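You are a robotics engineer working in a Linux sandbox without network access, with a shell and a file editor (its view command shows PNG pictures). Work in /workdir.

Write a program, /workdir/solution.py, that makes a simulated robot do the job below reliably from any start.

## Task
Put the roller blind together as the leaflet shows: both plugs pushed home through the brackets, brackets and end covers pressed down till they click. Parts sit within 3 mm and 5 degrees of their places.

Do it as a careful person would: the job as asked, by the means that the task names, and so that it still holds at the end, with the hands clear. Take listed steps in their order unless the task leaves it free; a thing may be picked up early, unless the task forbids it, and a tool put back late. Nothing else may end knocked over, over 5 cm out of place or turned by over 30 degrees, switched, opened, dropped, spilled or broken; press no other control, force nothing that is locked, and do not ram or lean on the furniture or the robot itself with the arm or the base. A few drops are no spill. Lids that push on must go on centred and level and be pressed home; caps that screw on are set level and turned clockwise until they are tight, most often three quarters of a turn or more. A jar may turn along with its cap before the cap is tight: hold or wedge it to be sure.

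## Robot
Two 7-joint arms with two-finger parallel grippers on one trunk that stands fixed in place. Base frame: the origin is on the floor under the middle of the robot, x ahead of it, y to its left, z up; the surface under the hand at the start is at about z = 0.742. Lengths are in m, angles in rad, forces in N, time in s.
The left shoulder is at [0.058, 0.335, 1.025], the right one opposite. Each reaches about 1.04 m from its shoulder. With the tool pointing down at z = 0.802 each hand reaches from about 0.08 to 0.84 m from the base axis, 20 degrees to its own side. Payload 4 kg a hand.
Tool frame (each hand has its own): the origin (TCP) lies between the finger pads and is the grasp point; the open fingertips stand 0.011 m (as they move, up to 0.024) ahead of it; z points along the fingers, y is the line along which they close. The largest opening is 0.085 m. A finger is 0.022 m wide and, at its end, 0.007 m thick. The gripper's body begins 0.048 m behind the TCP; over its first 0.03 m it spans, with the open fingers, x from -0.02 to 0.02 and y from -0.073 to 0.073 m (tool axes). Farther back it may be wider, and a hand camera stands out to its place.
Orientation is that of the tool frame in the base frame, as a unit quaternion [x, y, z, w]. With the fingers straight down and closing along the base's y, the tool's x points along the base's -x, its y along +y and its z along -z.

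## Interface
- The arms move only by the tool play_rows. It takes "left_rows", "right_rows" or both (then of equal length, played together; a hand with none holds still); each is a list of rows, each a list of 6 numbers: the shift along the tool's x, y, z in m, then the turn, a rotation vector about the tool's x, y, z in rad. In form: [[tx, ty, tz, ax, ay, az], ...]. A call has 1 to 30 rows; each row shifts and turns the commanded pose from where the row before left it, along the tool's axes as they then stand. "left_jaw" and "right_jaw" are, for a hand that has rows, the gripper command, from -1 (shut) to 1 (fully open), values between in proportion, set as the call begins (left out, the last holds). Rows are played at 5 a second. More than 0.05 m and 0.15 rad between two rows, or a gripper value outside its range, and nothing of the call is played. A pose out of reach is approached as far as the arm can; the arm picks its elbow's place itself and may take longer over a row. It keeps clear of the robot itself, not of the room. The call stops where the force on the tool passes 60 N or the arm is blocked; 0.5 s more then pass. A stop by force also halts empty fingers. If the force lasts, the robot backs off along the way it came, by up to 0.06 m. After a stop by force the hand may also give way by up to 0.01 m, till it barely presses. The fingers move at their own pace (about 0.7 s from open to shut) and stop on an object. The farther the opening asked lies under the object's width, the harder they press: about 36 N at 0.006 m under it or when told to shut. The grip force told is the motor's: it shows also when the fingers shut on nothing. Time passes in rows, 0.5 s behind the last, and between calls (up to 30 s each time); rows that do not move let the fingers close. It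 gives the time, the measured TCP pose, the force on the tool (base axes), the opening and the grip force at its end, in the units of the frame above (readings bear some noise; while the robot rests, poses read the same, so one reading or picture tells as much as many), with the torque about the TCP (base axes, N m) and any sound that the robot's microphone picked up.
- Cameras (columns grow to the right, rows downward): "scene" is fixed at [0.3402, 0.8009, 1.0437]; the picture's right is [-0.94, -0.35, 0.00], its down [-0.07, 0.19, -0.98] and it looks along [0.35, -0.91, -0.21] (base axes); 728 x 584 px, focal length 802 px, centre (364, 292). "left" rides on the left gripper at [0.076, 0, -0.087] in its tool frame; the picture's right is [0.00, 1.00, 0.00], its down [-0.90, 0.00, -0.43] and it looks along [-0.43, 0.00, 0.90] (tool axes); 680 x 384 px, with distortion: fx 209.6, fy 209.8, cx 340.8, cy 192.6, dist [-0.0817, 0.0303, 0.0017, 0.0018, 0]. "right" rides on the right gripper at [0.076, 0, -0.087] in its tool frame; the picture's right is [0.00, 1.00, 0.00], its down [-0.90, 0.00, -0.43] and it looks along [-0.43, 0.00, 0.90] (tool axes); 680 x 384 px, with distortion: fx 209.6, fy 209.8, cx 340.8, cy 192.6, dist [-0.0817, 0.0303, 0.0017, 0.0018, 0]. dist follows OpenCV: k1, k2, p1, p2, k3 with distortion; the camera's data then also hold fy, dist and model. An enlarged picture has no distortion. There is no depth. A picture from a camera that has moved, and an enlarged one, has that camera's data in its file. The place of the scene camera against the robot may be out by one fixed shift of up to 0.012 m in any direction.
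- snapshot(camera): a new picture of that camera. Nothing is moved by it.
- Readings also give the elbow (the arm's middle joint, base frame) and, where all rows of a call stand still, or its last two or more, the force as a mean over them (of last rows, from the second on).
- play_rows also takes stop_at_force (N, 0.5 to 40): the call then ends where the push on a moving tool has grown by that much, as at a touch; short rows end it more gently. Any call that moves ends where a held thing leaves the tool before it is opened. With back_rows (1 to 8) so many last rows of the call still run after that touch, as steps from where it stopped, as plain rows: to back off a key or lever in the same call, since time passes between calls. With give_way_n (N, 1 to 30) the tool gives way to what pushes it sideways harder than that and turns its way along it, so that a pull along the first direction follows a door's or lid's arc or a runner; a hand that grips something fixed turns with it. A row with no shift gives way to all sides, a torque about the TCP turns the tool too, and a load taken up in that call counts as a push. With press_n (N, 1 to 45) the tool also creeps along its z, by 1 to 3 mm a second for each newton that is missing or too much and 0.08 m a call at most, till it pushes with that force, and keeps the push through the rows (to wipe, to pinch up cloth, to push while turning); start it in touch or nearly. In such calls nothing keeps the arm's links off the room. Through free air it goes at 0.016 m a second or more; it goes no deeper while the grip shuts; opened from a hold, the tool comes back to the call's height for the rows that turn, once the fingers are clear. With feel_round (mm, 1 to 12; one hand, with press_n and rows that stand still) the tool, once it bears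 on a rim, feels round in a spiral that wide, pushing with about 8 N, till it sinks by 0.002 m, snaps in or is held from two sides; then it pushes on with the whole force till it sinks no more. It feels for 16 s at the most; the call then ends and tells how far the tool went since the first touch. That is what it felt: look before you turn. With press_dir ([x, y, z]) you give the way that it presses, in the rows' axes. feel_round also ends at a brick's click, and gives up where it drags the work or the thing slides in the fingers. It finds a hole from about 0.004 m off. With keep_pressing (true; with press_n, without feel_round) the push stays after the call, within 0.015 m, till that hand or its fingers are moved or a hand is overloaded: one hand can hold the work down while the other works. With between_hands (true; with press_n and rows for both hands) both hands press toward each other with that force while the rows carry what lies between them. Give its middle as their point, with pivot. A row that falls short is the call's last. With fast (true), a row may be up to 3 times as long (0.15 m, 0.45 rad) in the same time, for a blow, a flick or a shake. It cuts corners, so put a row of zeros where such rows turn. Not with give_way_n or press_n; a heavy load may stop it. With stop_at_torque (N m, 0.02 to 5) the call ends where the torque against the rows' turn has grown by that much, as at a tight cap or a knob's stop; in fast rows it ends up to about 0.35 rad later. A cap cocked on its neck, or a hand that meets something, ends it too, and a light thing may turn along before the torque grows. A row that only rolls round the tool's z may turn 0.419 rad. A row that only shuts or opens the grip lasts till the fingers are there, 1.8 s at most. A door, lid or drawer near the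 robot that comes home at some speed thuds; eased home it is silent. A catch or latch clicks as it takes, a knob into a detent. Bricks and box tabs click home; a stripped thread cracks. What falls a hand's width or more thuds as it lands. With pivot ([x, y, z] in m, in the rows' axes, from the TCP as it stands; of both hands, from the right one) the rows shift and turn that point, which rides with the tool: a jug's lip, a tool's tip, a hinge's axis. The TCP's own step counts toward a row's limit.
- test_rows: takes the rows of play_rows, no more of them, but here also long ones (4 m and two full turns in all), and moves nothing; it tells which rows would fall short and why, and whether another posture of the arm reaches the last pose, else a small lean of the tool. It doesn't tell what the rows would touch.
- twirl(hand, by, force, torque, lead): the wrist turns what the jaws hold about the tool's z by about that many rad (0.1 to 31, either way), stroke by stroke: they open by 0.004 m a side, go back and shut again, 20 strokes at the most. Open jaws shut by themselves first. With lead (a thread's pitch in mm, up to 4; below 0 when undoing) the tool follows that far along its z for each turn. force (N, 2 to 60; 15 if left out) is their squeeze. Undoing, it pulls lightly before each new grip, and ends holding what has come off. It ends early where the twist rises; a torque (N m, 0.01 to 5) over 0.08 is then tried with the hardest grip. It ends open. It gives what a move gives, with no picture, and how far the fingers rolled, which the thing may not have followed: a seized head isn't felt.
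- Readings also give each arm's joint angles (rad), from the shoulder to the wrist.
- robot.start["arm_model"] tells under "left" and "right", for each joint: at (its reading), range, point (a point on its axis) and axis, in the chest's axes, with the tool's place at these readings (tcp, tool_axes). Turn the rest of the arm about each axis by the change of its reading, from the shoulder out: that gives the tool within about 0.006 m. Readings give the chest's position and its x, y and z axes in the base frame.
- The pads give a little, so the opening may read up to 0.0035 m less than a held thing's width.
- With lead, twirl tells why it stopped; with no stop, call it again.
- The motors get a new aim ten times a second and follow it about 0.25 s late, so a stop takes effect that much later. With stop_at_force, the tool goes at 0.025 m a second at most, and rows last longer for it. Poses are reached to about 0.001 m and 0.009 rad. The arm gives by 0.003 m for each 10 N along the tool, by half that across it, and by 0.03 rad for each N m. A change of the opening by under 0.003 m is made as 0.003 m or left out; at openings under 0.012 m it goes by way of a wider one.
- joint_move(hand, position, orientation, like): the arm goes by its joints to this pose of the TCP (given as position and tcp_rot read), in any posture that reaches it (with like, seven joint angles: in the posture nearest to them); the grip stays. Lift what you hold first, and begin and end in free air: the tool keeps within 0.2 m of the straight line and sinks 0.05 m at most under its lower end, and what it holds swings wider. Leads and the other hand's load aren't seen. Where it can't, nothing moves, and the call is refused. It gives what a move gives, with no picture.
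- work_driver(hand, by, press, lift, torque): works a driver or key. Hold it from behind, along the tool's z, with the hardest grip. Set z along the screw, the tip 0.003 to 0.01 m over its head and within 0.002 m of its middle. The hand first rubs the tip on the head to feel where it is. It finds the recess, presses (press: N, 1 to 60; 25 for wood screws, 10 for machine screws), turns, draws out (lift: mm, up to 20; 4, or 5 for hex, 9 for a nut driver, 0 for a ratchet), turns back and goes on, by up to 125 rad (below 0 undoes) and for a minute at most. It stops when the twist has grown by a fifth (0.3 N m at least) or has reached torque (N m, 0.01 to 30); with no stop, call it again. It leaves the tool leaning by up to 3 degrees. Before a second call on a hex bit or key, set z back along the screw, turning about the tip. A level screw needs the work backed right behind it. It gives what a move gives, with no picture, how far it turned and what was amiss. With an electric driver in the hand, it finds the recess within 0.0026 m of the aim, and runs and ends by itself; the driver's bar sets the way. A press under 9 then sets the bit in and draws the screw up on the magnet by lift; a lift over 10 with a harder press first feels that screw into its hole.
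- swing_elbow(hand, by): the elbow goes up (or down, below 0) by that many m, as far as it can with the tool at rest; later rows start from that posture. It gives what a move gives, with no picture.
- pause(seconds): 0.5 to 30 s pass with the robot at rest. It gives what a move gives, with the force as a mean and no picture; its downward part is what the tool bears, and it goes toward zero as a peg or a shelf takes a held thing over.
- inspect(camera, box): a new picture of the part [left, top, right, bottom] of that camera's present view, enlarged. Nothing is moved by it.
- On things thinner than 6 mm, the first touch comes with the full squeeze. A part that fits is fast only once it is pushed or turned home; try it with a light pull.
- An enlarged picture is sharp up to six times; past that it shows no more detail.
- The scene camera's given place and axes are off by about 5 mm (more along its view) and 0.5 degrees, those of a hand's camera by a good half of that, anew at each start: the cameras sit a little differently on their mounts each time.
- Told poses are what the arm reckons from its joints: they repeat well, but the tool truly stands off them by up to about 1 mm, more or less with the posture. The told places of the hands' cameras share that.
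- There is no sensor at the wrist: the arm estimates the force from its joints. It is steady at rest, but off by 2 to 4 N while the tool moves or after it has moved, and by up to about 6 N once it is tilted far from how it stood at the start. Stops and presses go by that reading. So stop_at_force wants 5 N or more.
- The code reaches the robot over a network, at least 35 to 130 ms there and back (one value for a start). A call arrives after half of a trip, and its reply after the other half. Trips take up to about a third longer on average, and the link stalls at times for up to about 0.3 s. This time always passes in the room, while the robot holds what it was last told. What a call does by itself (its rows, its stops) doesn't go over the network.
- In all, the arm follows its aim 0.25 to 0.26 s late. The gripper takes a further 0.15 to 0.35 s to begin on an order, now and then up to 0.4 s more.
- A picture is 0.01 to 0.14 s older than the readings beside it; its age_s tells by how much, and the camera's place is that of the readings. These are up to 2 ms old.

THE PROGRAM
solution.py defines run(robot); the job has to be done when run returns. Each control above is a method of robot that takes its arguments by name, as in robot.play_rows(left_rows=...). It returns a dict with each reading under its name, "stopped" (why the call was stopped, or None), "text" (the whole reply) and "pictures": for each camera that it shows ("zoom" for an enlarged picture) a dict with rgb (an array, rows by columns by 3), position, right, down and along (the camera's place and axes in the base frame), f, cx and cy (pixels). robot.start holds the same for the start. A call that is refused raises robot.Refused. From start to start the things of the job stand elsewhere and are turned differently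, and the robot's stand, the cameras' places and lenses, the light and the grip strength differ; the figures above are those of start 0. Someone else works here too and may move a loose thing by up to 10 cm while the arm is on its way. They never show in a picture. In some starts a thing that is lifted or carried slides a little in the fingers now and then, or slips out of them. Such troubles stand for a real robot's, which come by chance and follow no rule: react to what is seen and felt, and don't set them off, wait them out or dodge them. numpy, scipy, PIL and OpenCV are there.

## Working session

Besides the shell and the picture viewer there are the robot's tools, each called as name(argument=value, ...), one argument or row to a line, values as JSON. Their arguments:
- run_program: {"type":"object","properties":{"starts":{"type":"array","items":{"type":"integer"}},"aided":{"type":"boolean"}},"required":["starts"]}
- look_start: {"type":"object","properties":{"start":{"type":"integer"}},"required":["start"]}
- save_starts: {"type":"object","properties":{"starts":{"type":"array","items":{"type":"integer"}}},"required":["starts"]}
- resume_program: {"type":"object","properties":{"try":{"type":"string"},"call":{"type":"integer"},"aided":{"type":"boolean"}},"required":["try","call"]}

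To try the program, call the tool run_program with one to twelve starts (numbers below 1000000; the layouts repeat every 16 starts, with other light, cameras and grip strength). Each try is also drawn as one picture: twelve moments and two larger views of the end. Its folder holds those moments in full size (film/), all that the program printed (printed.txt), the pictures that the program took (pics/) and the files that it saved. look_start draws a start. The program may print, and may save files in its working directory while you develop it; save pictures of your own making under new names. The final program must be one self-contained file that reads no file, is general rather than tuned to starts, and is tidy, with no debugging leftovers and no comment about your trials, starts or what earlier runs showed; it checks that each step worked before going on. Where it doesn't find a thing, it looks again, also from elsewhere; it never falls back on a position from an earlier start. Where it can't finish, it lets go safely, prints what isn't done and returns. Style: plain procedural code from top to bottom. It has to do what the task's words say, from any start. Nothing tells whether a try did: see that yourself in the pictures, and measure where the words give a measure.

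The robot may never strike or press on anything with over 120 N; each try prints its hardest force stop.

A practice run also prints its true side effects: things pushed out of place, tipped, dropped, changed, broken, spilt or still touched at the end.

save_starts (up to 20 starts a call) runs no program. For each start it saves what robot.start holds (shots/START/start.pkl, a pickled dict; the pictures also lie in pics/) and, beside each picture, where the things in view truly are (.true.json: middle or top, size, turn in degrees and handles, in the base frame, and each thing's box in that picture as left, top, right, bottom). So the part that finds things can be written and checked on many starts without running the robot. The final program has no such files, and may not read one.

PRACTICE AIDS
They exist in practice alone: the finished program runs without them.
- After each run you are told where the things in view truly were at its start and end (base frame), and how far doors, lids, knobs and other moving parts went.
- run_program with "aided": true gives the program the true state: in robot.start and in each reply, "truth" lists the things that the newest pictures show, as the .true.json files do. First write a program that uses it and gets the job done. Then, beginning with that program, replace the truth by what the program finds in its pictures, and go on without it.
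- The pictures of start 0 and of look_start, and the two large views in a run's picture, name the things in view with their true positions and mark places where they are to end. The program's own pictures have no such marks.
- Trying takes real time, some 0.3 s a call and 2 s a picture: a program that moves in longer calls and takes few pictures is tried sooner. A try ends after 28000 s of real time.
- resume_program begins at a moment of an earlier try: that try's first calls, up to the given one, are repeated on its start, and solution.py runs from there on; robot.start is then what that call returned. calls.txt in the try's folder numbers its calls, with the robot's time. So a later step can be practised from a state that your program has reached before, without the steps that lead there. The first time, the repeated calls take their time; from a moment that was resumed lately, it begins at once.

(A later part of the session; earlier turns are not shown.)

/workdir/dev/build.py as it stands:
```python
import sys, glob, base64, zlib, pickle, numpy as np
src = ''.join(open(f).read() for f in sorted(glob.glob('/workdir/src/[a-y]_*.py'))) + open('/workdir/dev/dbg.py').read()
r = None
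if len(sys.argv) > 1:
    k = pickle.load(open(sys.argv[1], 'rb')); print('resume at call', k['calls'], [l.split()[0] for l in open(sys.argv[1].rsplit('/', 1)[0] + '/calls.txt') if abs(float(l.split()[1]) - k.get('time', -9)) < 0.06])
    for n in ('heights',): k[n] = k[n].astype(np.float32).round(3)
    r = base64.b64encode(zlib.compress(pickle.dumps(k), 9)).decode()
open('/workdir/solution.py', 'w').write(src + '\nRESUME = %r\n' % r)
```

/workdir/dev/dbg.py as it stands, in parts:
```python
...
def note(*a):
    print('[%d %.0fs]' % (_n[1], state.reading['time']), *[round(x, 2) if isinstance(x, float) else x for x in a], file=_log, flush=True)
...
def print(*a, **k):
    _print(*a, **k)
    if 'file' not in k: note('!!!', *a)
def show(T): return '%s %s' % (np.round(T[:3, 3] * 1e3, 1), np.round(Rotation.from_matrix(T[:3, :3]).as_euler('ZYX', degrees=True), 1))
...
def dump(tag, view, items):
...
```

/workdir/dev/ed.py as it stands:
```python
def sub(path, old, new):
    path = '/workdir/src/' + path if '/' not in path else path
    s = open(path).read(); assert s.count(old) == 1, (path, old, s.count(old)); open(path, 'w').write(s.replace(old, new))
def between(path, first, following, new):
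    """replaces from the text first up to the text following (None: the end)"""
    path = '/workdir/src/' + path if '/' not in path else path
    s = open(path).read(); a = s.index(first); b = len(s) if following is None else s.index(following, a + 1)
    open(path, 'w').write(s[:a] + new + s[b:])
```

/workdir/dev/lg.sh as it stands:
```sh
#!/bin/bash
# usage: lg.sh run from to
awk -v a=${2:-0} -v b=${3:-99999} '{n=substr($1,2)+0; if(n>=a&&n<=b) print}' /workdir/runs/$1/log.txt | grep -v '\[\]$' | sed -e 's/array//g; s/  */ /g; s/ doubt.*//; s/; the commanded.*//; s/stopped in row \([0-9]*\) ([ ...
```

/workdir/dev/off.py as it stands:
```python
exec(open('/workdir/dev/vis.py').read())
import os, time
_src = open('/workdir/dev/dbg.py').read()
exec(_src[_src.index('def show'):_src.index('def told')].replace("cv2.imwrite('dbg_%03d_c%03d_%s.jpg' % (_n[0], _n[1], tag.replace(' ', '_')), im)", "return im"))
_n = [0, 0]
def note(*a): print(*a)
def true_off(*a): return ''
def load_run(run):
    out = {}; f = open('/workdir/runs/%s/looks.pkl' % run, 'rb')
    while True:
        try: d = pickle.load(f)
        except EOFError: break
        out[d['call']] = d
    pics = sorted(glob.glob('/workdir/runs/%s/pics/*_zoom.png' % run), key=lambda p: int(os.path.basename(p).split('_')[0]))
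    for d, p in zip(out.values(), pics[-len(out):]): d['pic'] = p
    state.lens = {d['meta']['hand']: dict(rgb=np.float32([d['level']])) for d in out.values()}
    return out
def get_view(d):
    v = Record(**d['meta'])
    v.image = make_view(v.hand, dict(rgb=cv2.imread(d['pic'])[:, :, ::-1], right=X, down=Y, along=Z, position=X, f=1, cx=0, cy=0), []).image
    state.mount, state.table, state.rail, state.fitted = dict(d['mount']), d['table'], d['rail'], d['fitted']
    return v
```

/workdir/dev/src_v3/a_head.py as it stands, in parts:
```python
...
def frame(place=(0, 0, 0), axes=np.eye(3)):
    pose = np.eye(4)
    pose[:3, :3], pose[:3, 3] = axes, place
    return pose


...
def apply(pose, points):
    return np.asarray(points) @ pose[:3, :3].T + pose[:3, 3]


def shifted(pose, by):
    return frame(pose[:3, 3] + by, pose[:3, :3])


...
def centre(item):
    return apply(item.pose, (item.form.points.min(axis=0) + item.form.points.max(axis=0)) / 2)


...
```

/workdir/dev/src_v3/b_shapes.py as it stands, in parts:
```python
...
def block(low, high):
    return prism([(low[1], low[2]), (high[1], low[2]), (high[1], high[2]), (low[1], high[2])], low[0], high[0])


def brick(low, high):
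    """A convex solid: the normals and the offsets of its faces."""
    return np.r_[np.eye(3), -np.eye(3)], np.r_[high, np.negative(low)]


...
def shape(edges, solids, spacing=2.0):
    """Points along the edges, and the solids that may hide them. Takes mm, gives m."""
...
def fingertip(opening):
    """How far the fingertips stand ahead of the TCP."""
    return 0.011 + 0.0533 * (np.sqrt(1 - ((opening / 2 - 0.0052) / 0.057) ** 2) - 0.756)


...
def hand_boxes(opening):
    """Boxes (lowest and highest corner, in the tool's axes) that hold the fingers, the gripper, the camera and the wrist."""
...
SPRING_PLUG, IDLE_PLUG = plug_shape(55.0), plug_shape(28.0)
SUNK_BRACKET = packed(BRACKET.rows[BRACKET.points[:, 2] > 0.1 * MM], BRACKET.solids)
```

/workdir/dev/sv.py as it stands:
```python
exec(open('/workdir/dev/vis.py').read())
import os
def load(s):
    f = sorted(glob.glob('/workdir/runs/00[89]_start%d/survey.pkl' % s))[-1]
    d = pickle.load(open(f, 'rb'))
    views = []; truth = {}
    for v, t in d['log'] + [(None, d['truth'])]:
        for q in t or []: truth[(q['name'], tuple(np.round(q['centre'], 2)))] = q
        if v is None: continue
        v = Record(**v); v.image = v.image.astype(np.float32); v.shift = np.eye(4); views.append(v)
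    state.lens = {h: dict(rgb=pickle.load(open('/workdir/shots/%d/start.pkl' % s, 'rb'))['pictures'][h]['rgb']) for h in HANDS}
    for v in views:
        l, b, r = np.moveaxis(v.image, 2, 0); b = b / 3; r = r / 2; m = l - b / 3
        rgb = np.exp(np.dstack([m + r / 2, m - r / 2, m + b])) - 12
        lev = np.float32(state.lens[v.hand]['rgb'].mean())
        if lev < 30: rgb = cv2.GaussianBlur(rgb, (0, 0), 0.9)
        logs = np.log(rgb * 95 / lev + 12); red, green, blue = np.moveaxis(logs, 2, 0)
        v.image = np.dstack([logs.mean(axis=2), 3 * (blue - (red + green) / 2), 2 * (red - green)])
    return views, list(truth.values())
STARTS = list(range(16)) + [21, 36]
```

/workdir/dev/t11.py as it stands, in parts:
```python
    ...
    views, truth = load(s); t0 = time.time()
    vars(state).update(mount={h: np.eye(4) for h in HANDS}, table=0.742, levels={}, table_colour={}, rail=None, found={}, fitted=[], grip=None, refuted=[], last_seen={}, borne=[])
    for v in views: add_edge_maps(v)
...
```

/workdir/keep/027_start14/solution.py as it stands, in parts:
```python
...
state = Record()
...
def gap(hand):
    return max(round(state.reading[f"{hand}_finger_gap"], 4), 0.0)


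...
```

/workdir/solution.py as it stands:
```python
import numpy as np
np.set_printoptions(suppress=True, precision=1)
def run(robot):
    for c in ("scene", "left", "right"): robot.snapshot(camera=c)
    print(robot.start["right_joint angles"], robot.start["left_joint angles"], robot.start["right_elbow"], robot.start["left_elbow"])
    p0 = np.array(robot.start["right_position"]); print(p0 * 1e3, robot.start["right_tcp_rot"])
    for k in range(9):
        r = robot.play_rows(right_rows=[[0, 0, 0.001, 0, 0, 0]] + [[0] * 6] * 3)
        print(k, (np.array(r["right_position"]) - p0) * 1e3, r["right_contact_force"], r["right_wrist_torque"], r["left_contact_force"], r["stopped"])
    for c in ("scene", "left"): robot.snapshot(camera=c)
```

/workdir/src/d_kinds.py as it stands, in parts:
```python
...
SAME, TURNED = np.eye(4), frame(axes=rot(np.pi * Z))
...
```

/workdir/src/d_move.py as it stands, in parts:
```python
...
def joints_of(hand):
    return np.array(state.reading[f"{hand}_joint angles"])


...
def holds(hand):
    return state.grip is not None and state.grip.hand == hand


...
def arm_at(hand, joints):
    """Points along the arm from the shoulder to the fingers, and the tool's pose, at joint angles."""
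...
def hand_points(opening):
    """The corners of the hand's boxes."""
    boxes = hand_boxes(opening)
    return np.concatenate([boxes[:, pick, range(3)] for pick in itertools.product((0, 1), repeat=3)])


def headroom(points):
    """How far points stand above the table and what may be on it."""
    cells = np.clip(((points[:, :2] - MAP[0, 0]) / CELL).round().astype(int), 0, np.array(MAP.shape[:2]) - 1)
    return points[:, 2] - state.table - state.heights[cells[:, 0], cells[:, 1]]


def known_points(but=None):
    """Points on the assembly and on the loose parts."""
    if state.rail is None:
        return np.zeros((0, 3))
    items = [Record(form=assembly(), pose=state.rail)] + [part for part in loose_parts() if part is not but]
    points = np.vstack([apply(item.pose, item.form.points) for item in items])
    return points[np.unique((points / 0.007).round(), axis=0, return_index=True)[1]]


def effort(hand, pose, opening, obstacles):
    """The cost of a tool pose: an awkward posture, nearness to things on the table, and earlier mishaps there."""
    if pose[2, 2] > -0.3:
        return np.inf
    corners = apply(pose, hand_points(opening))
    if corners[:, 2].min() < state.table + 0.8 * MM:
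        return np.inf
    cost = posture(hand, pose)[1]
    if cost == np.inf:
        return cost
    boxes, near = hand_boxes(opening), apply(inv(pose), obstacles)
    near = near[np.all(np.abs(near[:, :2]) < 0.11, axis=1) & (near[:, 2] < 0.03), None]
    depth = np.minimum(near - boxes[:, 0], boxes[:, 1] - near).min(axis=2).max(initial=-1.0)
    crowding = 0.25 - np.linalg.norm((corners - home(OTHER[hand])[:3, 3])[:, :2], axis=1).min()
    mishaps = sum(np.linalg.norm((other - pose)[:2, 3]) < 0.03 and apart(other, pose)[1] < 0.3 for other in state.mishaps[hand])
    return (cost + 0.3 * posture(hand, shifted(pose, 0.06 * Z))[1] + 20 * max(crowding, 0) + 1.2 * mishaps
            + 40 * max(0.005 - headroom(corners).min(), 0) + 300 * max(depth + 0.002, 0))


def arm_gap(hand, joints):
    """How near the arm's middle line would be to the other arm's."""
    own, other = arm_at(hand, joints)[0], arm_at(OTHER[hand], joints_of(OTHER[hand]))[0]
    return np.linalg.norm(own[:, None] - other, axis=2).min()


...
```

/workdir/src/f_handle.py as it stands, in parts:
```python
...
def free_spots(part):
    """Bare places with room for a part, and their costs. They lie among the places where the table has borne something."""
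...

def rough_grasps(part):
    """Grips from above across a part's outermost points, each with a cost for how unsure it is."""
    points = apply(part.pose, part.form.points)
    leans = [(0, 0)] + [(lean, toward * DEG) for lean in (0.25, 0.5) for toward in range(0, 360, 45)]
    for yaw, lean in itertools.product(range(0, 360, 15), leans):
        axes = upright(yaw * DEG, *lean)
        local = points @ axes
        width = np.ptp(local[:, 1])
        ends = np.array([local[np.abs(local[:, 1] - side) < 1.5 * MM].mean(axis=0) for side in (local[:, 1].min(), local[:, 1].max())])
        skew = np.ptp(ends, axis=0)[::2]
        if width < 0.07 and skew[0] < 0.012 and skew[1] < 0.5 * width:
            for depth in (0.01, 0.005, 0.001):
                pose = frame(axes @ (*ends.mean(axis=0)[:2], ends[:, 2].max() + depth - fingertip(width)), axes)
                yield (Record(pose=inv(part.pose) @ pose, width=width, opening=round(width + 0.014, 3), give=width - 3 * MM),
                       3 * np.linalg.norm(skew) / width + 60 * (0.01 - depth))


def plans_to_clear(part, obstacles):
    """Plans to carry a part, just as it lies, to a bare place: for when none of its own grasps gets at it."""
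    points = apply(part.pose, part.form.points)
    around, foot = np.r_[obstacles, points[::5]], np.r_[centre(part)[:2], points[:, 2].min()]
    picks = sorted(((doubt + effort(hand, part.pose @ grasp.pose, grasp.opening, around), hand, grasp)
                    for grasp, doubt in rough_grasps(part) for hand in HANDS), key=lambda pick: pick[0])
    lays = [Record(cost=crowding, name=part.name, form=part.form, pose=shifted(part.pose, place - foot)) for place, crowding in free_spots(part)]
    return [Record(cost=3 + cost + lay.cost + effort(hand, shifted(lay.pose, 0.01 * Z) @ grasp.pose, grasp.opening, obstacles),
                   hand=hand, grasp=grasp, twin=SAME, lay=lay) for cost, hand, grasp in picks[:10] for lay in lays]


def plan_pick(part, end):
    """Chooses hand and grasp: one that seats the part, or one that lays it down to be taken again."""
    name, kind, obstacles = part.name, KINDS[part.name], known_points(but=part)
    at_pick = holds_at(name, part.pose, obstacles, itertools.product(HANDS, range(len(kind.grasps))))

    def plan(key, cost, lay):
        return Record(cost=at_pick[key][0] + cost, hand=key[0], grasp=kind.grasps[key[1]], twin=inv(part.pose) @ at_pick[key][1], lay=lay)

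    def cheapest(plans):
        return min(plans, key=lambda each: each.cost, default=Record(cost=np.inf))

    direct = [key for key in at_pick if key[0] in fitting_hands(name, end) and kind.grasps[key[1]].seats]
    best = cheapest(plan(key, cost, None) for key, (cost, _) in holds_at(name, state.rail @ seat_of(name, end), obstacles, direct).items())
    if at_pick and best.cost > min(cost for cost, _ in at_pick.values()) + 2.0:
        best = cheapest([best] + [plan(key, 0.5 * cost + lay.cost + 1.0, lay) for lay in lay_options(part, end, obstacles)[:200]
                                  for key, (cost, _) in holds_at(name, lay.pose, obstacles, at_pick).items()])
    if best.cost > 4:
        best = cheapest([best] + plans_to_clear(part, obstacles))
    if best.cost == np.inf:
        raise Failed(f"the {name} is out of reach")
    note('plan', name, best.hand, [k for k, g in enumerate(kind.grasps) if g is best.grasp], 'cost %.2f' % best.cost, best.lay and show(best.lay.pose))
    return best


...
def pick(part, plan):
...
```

```bash
cd /workdir && sed -i 's/grip=None, refuted/grip=None, placed=False, refuted/' dev/t11.py && (python3 dev/t11.py 0 1 2 3 4 5 6 7 > /tmp/a.txt 2>&1 &) ; cat > dev/t12.py <<'EOF'
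exec(open('/workdir/dev/off.py').read())
k = pickle.load(open('/workdir/keep/027_start14/state_1.pkl', 'rb'))
k['found'] = {n: [Record(name=n, pose=p, form=SUNK_BRACKET if w else KINDS[n].form, merit=m, rank=m) for p, w, m in ps] for n, ps in k['found'].items()}
vars(state).update(k); state.placed = False
part = Record(name='bracket', form=BRACKET, pose=frame(np.array([636.5, 303.9, 749.7]) * MM, Rotation.from_euler('ZYX', [-2.1, -64.5, 62.6], degrees=True).as_matrix()), merit=.5, rank=.5)
state.found['bracket'] = [part]
t = time.time(); plan = plan_pick(part, 1); print(time.time() - t, state.table, show(part.pose @ plan.grasp.pose), plan.grasp.width, len(list(rough_grasps(part))))
os.system('mkdir -p /workdir/runs/027_start14/pics; cp -n /workdir/keep/027_start14/pics/* /workdir/runs/027_start14/pics/')
L = load_run('027_start14'); ims = []
for c in [c for c in L if 178 <= c <= 185]:
    v = get_view(L[c])
    boxes = hand_boxes(plan.grasp.opening)[[0, 6]] / MM
    form = shape(sum([block(*b) for b in boxes], []), [brick(*b) for b in boxes], 1)
    ims.append(dump('x', v, [Record(form=form, pose=part.pose @ plan.grasp.pose), part]))
cv2.imwrite('/workdir/dev/m.png', np.vstack([np.hstack(ims[:2]), np.hstack(ims[2:4])]))
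EOF
python3 dev/t12.py; sleep 100; cat /tmp/a.txt
```

```text
plan bracket left [] cost 4.66 [548.2 416.  749.9] [ -2.1 -64.5  62.6]
0.7761108875274658 0.738852806078163 [631.9 289.  769.6] [  0.   14.3 180. ] 0.06150887085560347 528
0 rail err 2 0.75/0.51 0.65/0.39 0.67/0.37 | bra 0.55 0.46 x0.21 | rol 0.74 x0.24 | spr 0.54 x0.13 | idl 0.67 x0.10 | cov 0.79 0.64 x0.13 23s
1 rail err 1 0.80/0.61 0.59/0.30 0.58/0.28 | bra 0.54 0.36 x0.20 | rol 0.74 x0.37 | spr 0.57 x0.15 | idl 0.61 x0.15 | cov 0.82 0.69 x0.28 36s
2 rail err 3 0.71/0.47 0.62/0.33 0.61/0.30 | bra 0.46 0.45 x0.33 | rol 0.77 x0.19 | spr 0.52 x0.09 | idl 0.58 x0.19 | cov 0.76 0.71 x0.24 26s
```

View /workdir/dev/m.png

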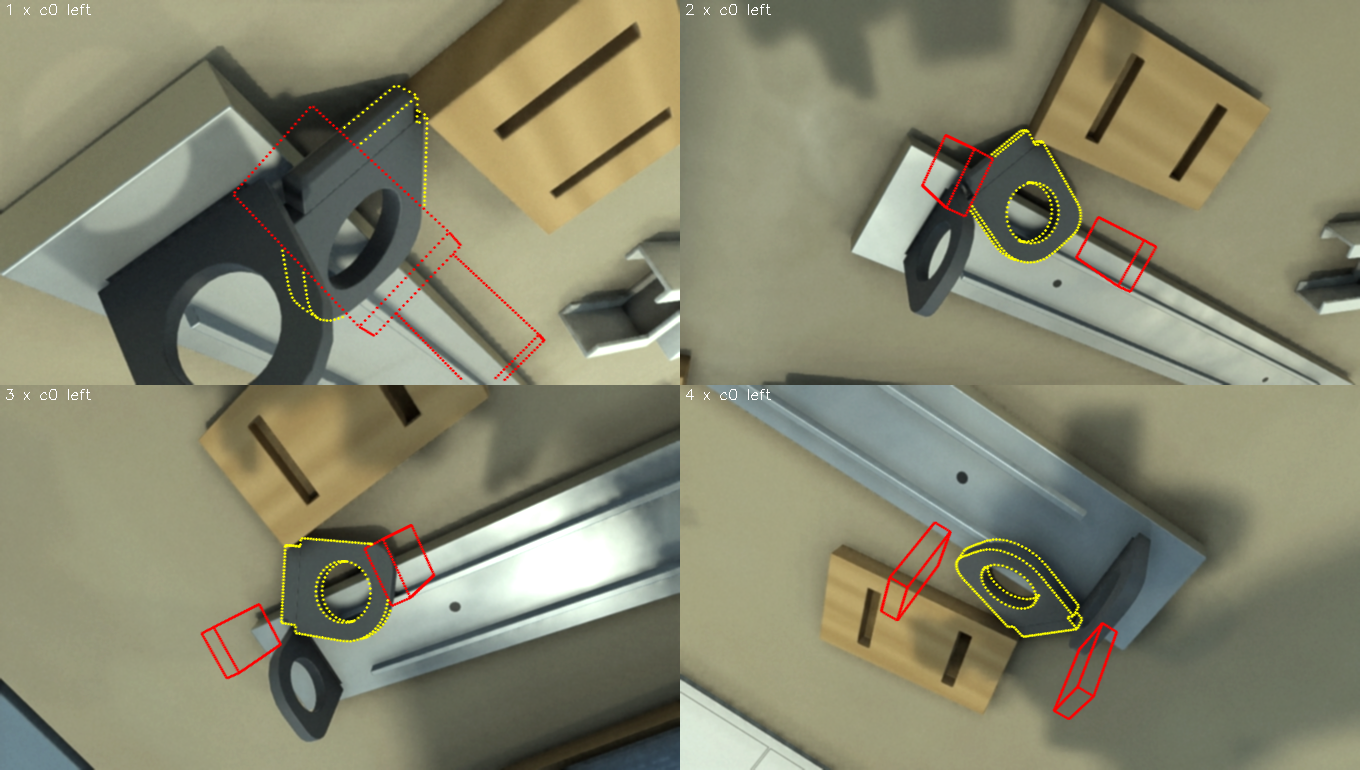

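```bash
cd /workdir && cat > /tmp/p2.py <<'EOF'
exec(open('/workdir/dev/ed.py').read())
M, F, H, G, K = 'd_move.py', 'e_find.py', 'f_handle.py', 'g_steps.py', 'd_kinds.py'
sub('b_shapes.py', "SUNK_BRACKET = ", "RAIL_TOP = np.array([(x, y, z) for x in range(-150, 151, 6) for y, z in ((-14, 4), (0, 0), (14, 4))]) * MM\nSUNK_BRACKET = ")
sub(M, "points = np.vstack([apply(item.pose, item.form.points) for item in items])", "points = np.vstack([apply(state.rail, RAIL_TOP)] + [apply(item.pose, item.form.points) for item in items])")
sub(H, '''def rough_grasps(part):
    """Grips from above across a part's outermost points, each with a cost for how unsure it is."""''', '''def rough_grasps(part, obstacles):
    """Grips from above across a part's outermost points that catch nothing else, each with a cost for how unsure it is."""''')
between(H, "                yield (Record(pose=inv(part.pose) @ pose", "def plans_to_clear", '''                if not np.all(np.abs(apply(inv(pose), obstacles)) < [0.012, width / 2 + 0.007, fingertip(width)], axis=1).any():
                    yield (Record(pose=inv(part.pose) @ pose, width=width, opening=round(width + 0.014, 3), give=width - 3 * MM),
                           3 * np.linalg.norm(skew) / width + 60 * (0.01 - depth))


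''')
EOF
python3 /tmp/p2.py; python3 dev/t12.py; cat /tmp/a.txt
```

```text
0 rail err 2 0.75/0.51 0.65/0.39 0.67/0.37 | bra 0.55 0.46 x0.21 | rol 0.74 x0.24 | spr 0.54 x0.13 | idl 0.67 x0.10 | cov 0.79 0.64 x0.13 23s
1 rail err 1 0.80/0.61 0.59/0.30 0.58/0.28 | bra 0.54 0.36 x0.20 | rol 0.74 x0.37 | spr 0.57 x0.15 | idl 0.61 x0.15 | cov 0.82 0.69 x0.28 36s
2 rail err 3 0.71/0.47 0.62/0.33 0.61/0.30 | bra 0.46 0.45 x0.33 | rol 0.77 x0.19 | spr 0.52 x0.09 | idl 0.58 x0.19 | cov 0.76 0.71 x0.24 26s
3 rail err 6 0.71/0.46 0.52/0.21 0.49/0.19 | bra 0.47 0.45 | rol 0.78 x0.47 | spr 0.42 | idl 0.52 | cov 0.71 0.57 x0.11 20sTraceback (most recent call last):
  File "/workdir/dev/t12.py", line 7, in <module>
    t = time.time(); plan = plan_pick(part, 1); print(time.time() - t, state.table, show(part.pose @ plan.grasp.pose), plan.grasp.width, len(list(rough_grasps(part))))
                            ~~~~~~~~~^^^^^^^^^
  File "/workdir/src/f_handle.py", line 96, in plan_pick
    best = cheapest([best] + plans_to_clear(part, obstacles))
                             ~~~~~~~~~~~~~~^^^^^^^^^^^^^^^^^
  File "/workdir/src/f_handle.py", line 73, in plans_to_clear
    for grasp, doubt in rough_grasps(part) for hand in HANDS), key=lambda pick: pick[0])
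                        ~~~~~~~~~~~~^^^^^^
TypeError: rough_grasps() missing 1 required positional argument: 'obstacles'
```

View /workdir/dev/m.png

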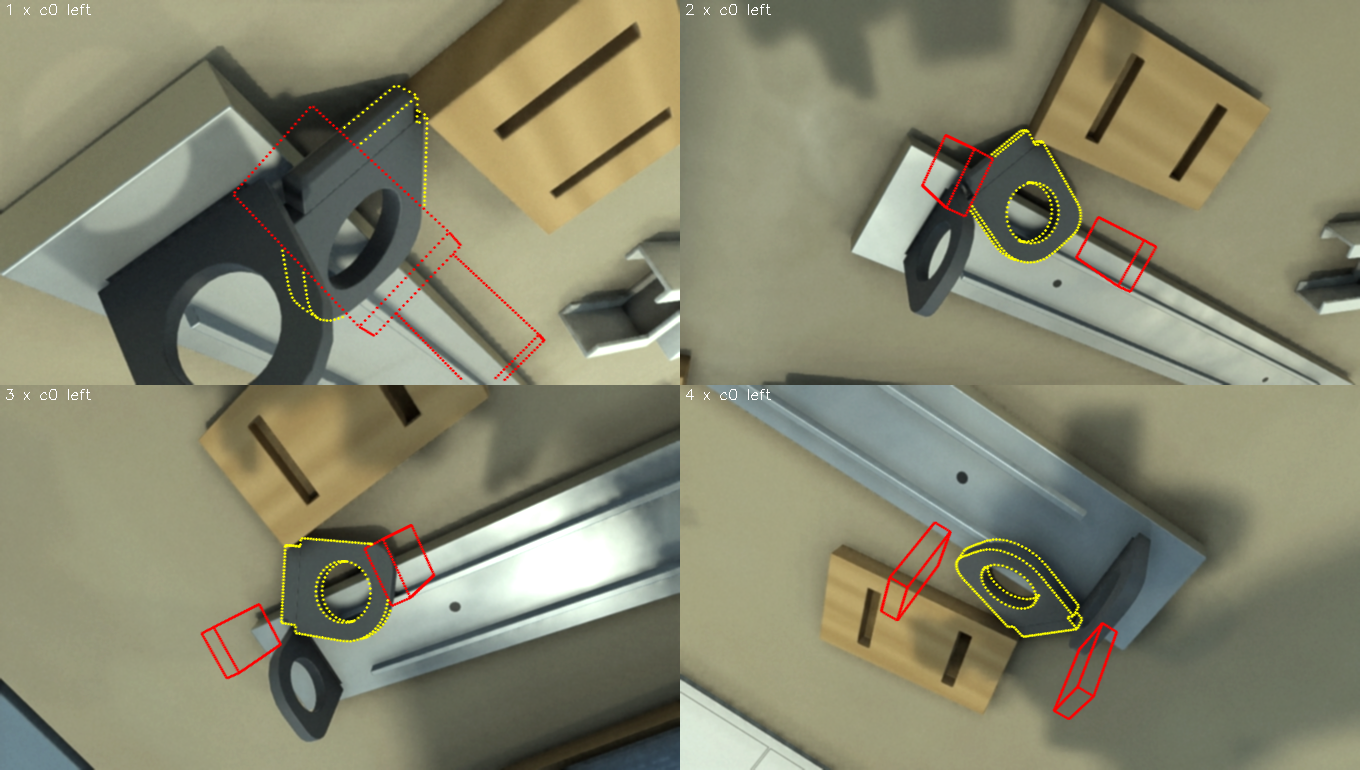

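```bash
cd /workdir && cat > /tmp/p2.py <<'EOF'
exec(open('/workdir/dev/ed.py').read())
M, F, H, G, K = 'd_move.py', 'e_find.py', 'f_handle.py', 'g_steps.py', 'd_kinds.py'
sub(H, '''def rough_grasps(part, obstacles):
    """Grips from above across a part's outermost points that catch nothing else, each with a cost for how unsure it is."""''', '''def rough_grasps(part):
    """Grips from above across a part's outermost points, each with a cost for how unsure it is."""''')
between(H, "                if not np.all(np.abs(apply(inv(pose), obstacles))", "def plan_pick", '''                yield (Record(pose=inv(part.pose) @ pose, width=round(width, 3), opening=round(width + 0.014, 3), give=width - 3 * MM),
                       3 * np.linalg.norm(skew) / width + 60 * (0.01 - depth))


def plans_to_clear(part, obstacles):
    """Plans to carry a part, just as it lies, to a bare place: for when none of its own grasps gets at it."""
    foot = np.r_[centre(part)[:2], apply(part.pose, part.form.points)[:, 2].min()]
    picks = [(doubt + max(effort(hand, part.pose @ grasp.pose, opening, obstacles) for opening in (grasp.opening, grasp.width)), hand, grasp)
             for grasp, doubt in rough_grasps(part) for hand in HANDS]
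    lays = [Record(cost=crowding, name=part.name, form=part.form, pose=shifted(part.pose, place - foot)) for place, crowding in free_spots(part)]
    return [Record(cost=3 + cost + lay.cost + effort(hand, shifted(lay.pose, 0.01 * Z) @ grasp.pose, grasp.opening, obstacles),
                   hand=hand, grasp=grasp, twin=SAME, lay=lay)
            for cost, hand, grasp in sorted(picks, key=lambda pick: pick[0])[:10] for lay in lays]


''')
sub(M, "+ 300 * max(depth + 0.002, 0))", "+ 300 * max(depth + 0.002, 0) + 1500 * max(depth - 0.001, 0))")
EOF
python3 /tmp/p2.py; python3 dev/t12.py; cat /tmp/a.txt | tail -4
```

```text
plan bracket left [] cost 5.24 [548.2 416.  749.9] [ -2.1 -64.5  62.6]
0.844127893447876 0.738852806078163 [635.3 289.  769.5] [-30.4   3.7 166.1] 0.054 528
0 rail err 2 0.75/0.51 0.65/0.39 0.67/0.37 | bra 0.55 0.46 x0.21 | rol 0.74 x0.24 | spr 0.54 x0.13 | idl 0.67 x0.10 | cov 0.79 0.64 x0.13 23s
1 rail err 1 0.80/0.61 0.59/0.30 0.58/0.28 | bra 0.54 0.36 x0.20 | rol 0.74 x0.37 | spr 0.57 x0.15 | idl 0.61 x0.15 | cov 0.82 0.69 x0.28 36s
2 rail err 3 0.71/0.47 0.62/0.33 0.61/0.30 | bra 0.46 0.45 x0.33 | rol 0.77 x0.19 | spr 0.52 x0.09 | idl 0.58 x0.19 | cov 0.76 0.71 x0.24 26s
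3 rail err 6 0.71/0.46 0.52/0.21 0.49/0.19 | bra 0.47 0.45 | rol 0.78 x0.47 | spr 0.42 | idl 0.52 | cov 0.71 0.57 x0.11 20s
```

View /workdir/dev/m.png

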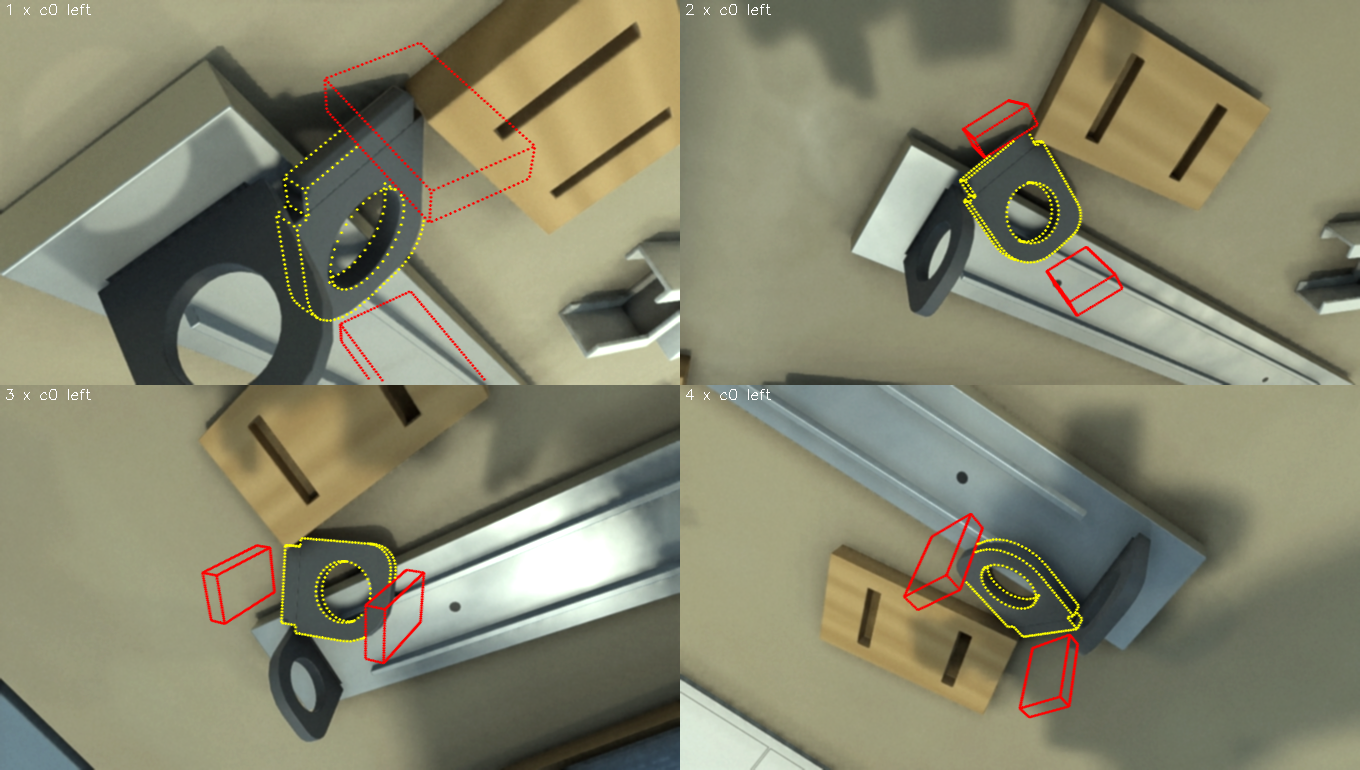

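```bash
cd /workdir && cat > /tmp/p3.py <<'EOF'
exec(open('/workdir/dev/ed.py').read())
D = '/workdir/dev/dbg.py'
between(D, "    if r[0] > 0.02: note('RISK'", "def note_view", '''    points = hand_points(gap(hand))
    if holds(hand): points = np.r_[points, apply(state.grip.held, state.grip.form.points[::25])]
    stops = [joints_of(hand)] + [s[1] for s in r[1]]; t = []
    for a, b in zip(stops, stops[1:]):
        for j in np.linspace(a, b, 2 + int(np.abs(b - a).max() / 0.15))[1:]:
            sw = apply(arm_at(hand, j)[1], points); t.append((headroom(sw).min(), sw[:, 2].min() - state.table, arm_gap(hand, j)))
    t = np.min(t, axis=0)
    if t[0] < 0.01 or t[1] < 0.06 or t[2] < 0.11: note('RISK', hand, 'room %.3f low %.3f arm %.3f' % tuple(t), len(r[1]), show(r[1][-1][0]))
''')
EOF
python3 /tmp/p3.py && python3 dev/build.py && python3 -c "import solution" && cat > dev/sm.sh <<'EOF'
#!/bin/bash
# summary of runs
for r in /workdir/runs/$1_*; do n=$(basename $r); echo "== $n: $(grep -c CHECKPOINT $r/log.txt) done, $(tail -1 $r/calls.txt)"; W=${W:-130} /workdir/dev/lg.sh $n | grep -E "${2:-!!!|REFUSED|RISK|examine|\* .*pop|laid}" | head -${N:-14}; done
EOF
chmod +x dev/sm.sh; rm -f log.txt looks.pkl
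```

```text
(no output)
```

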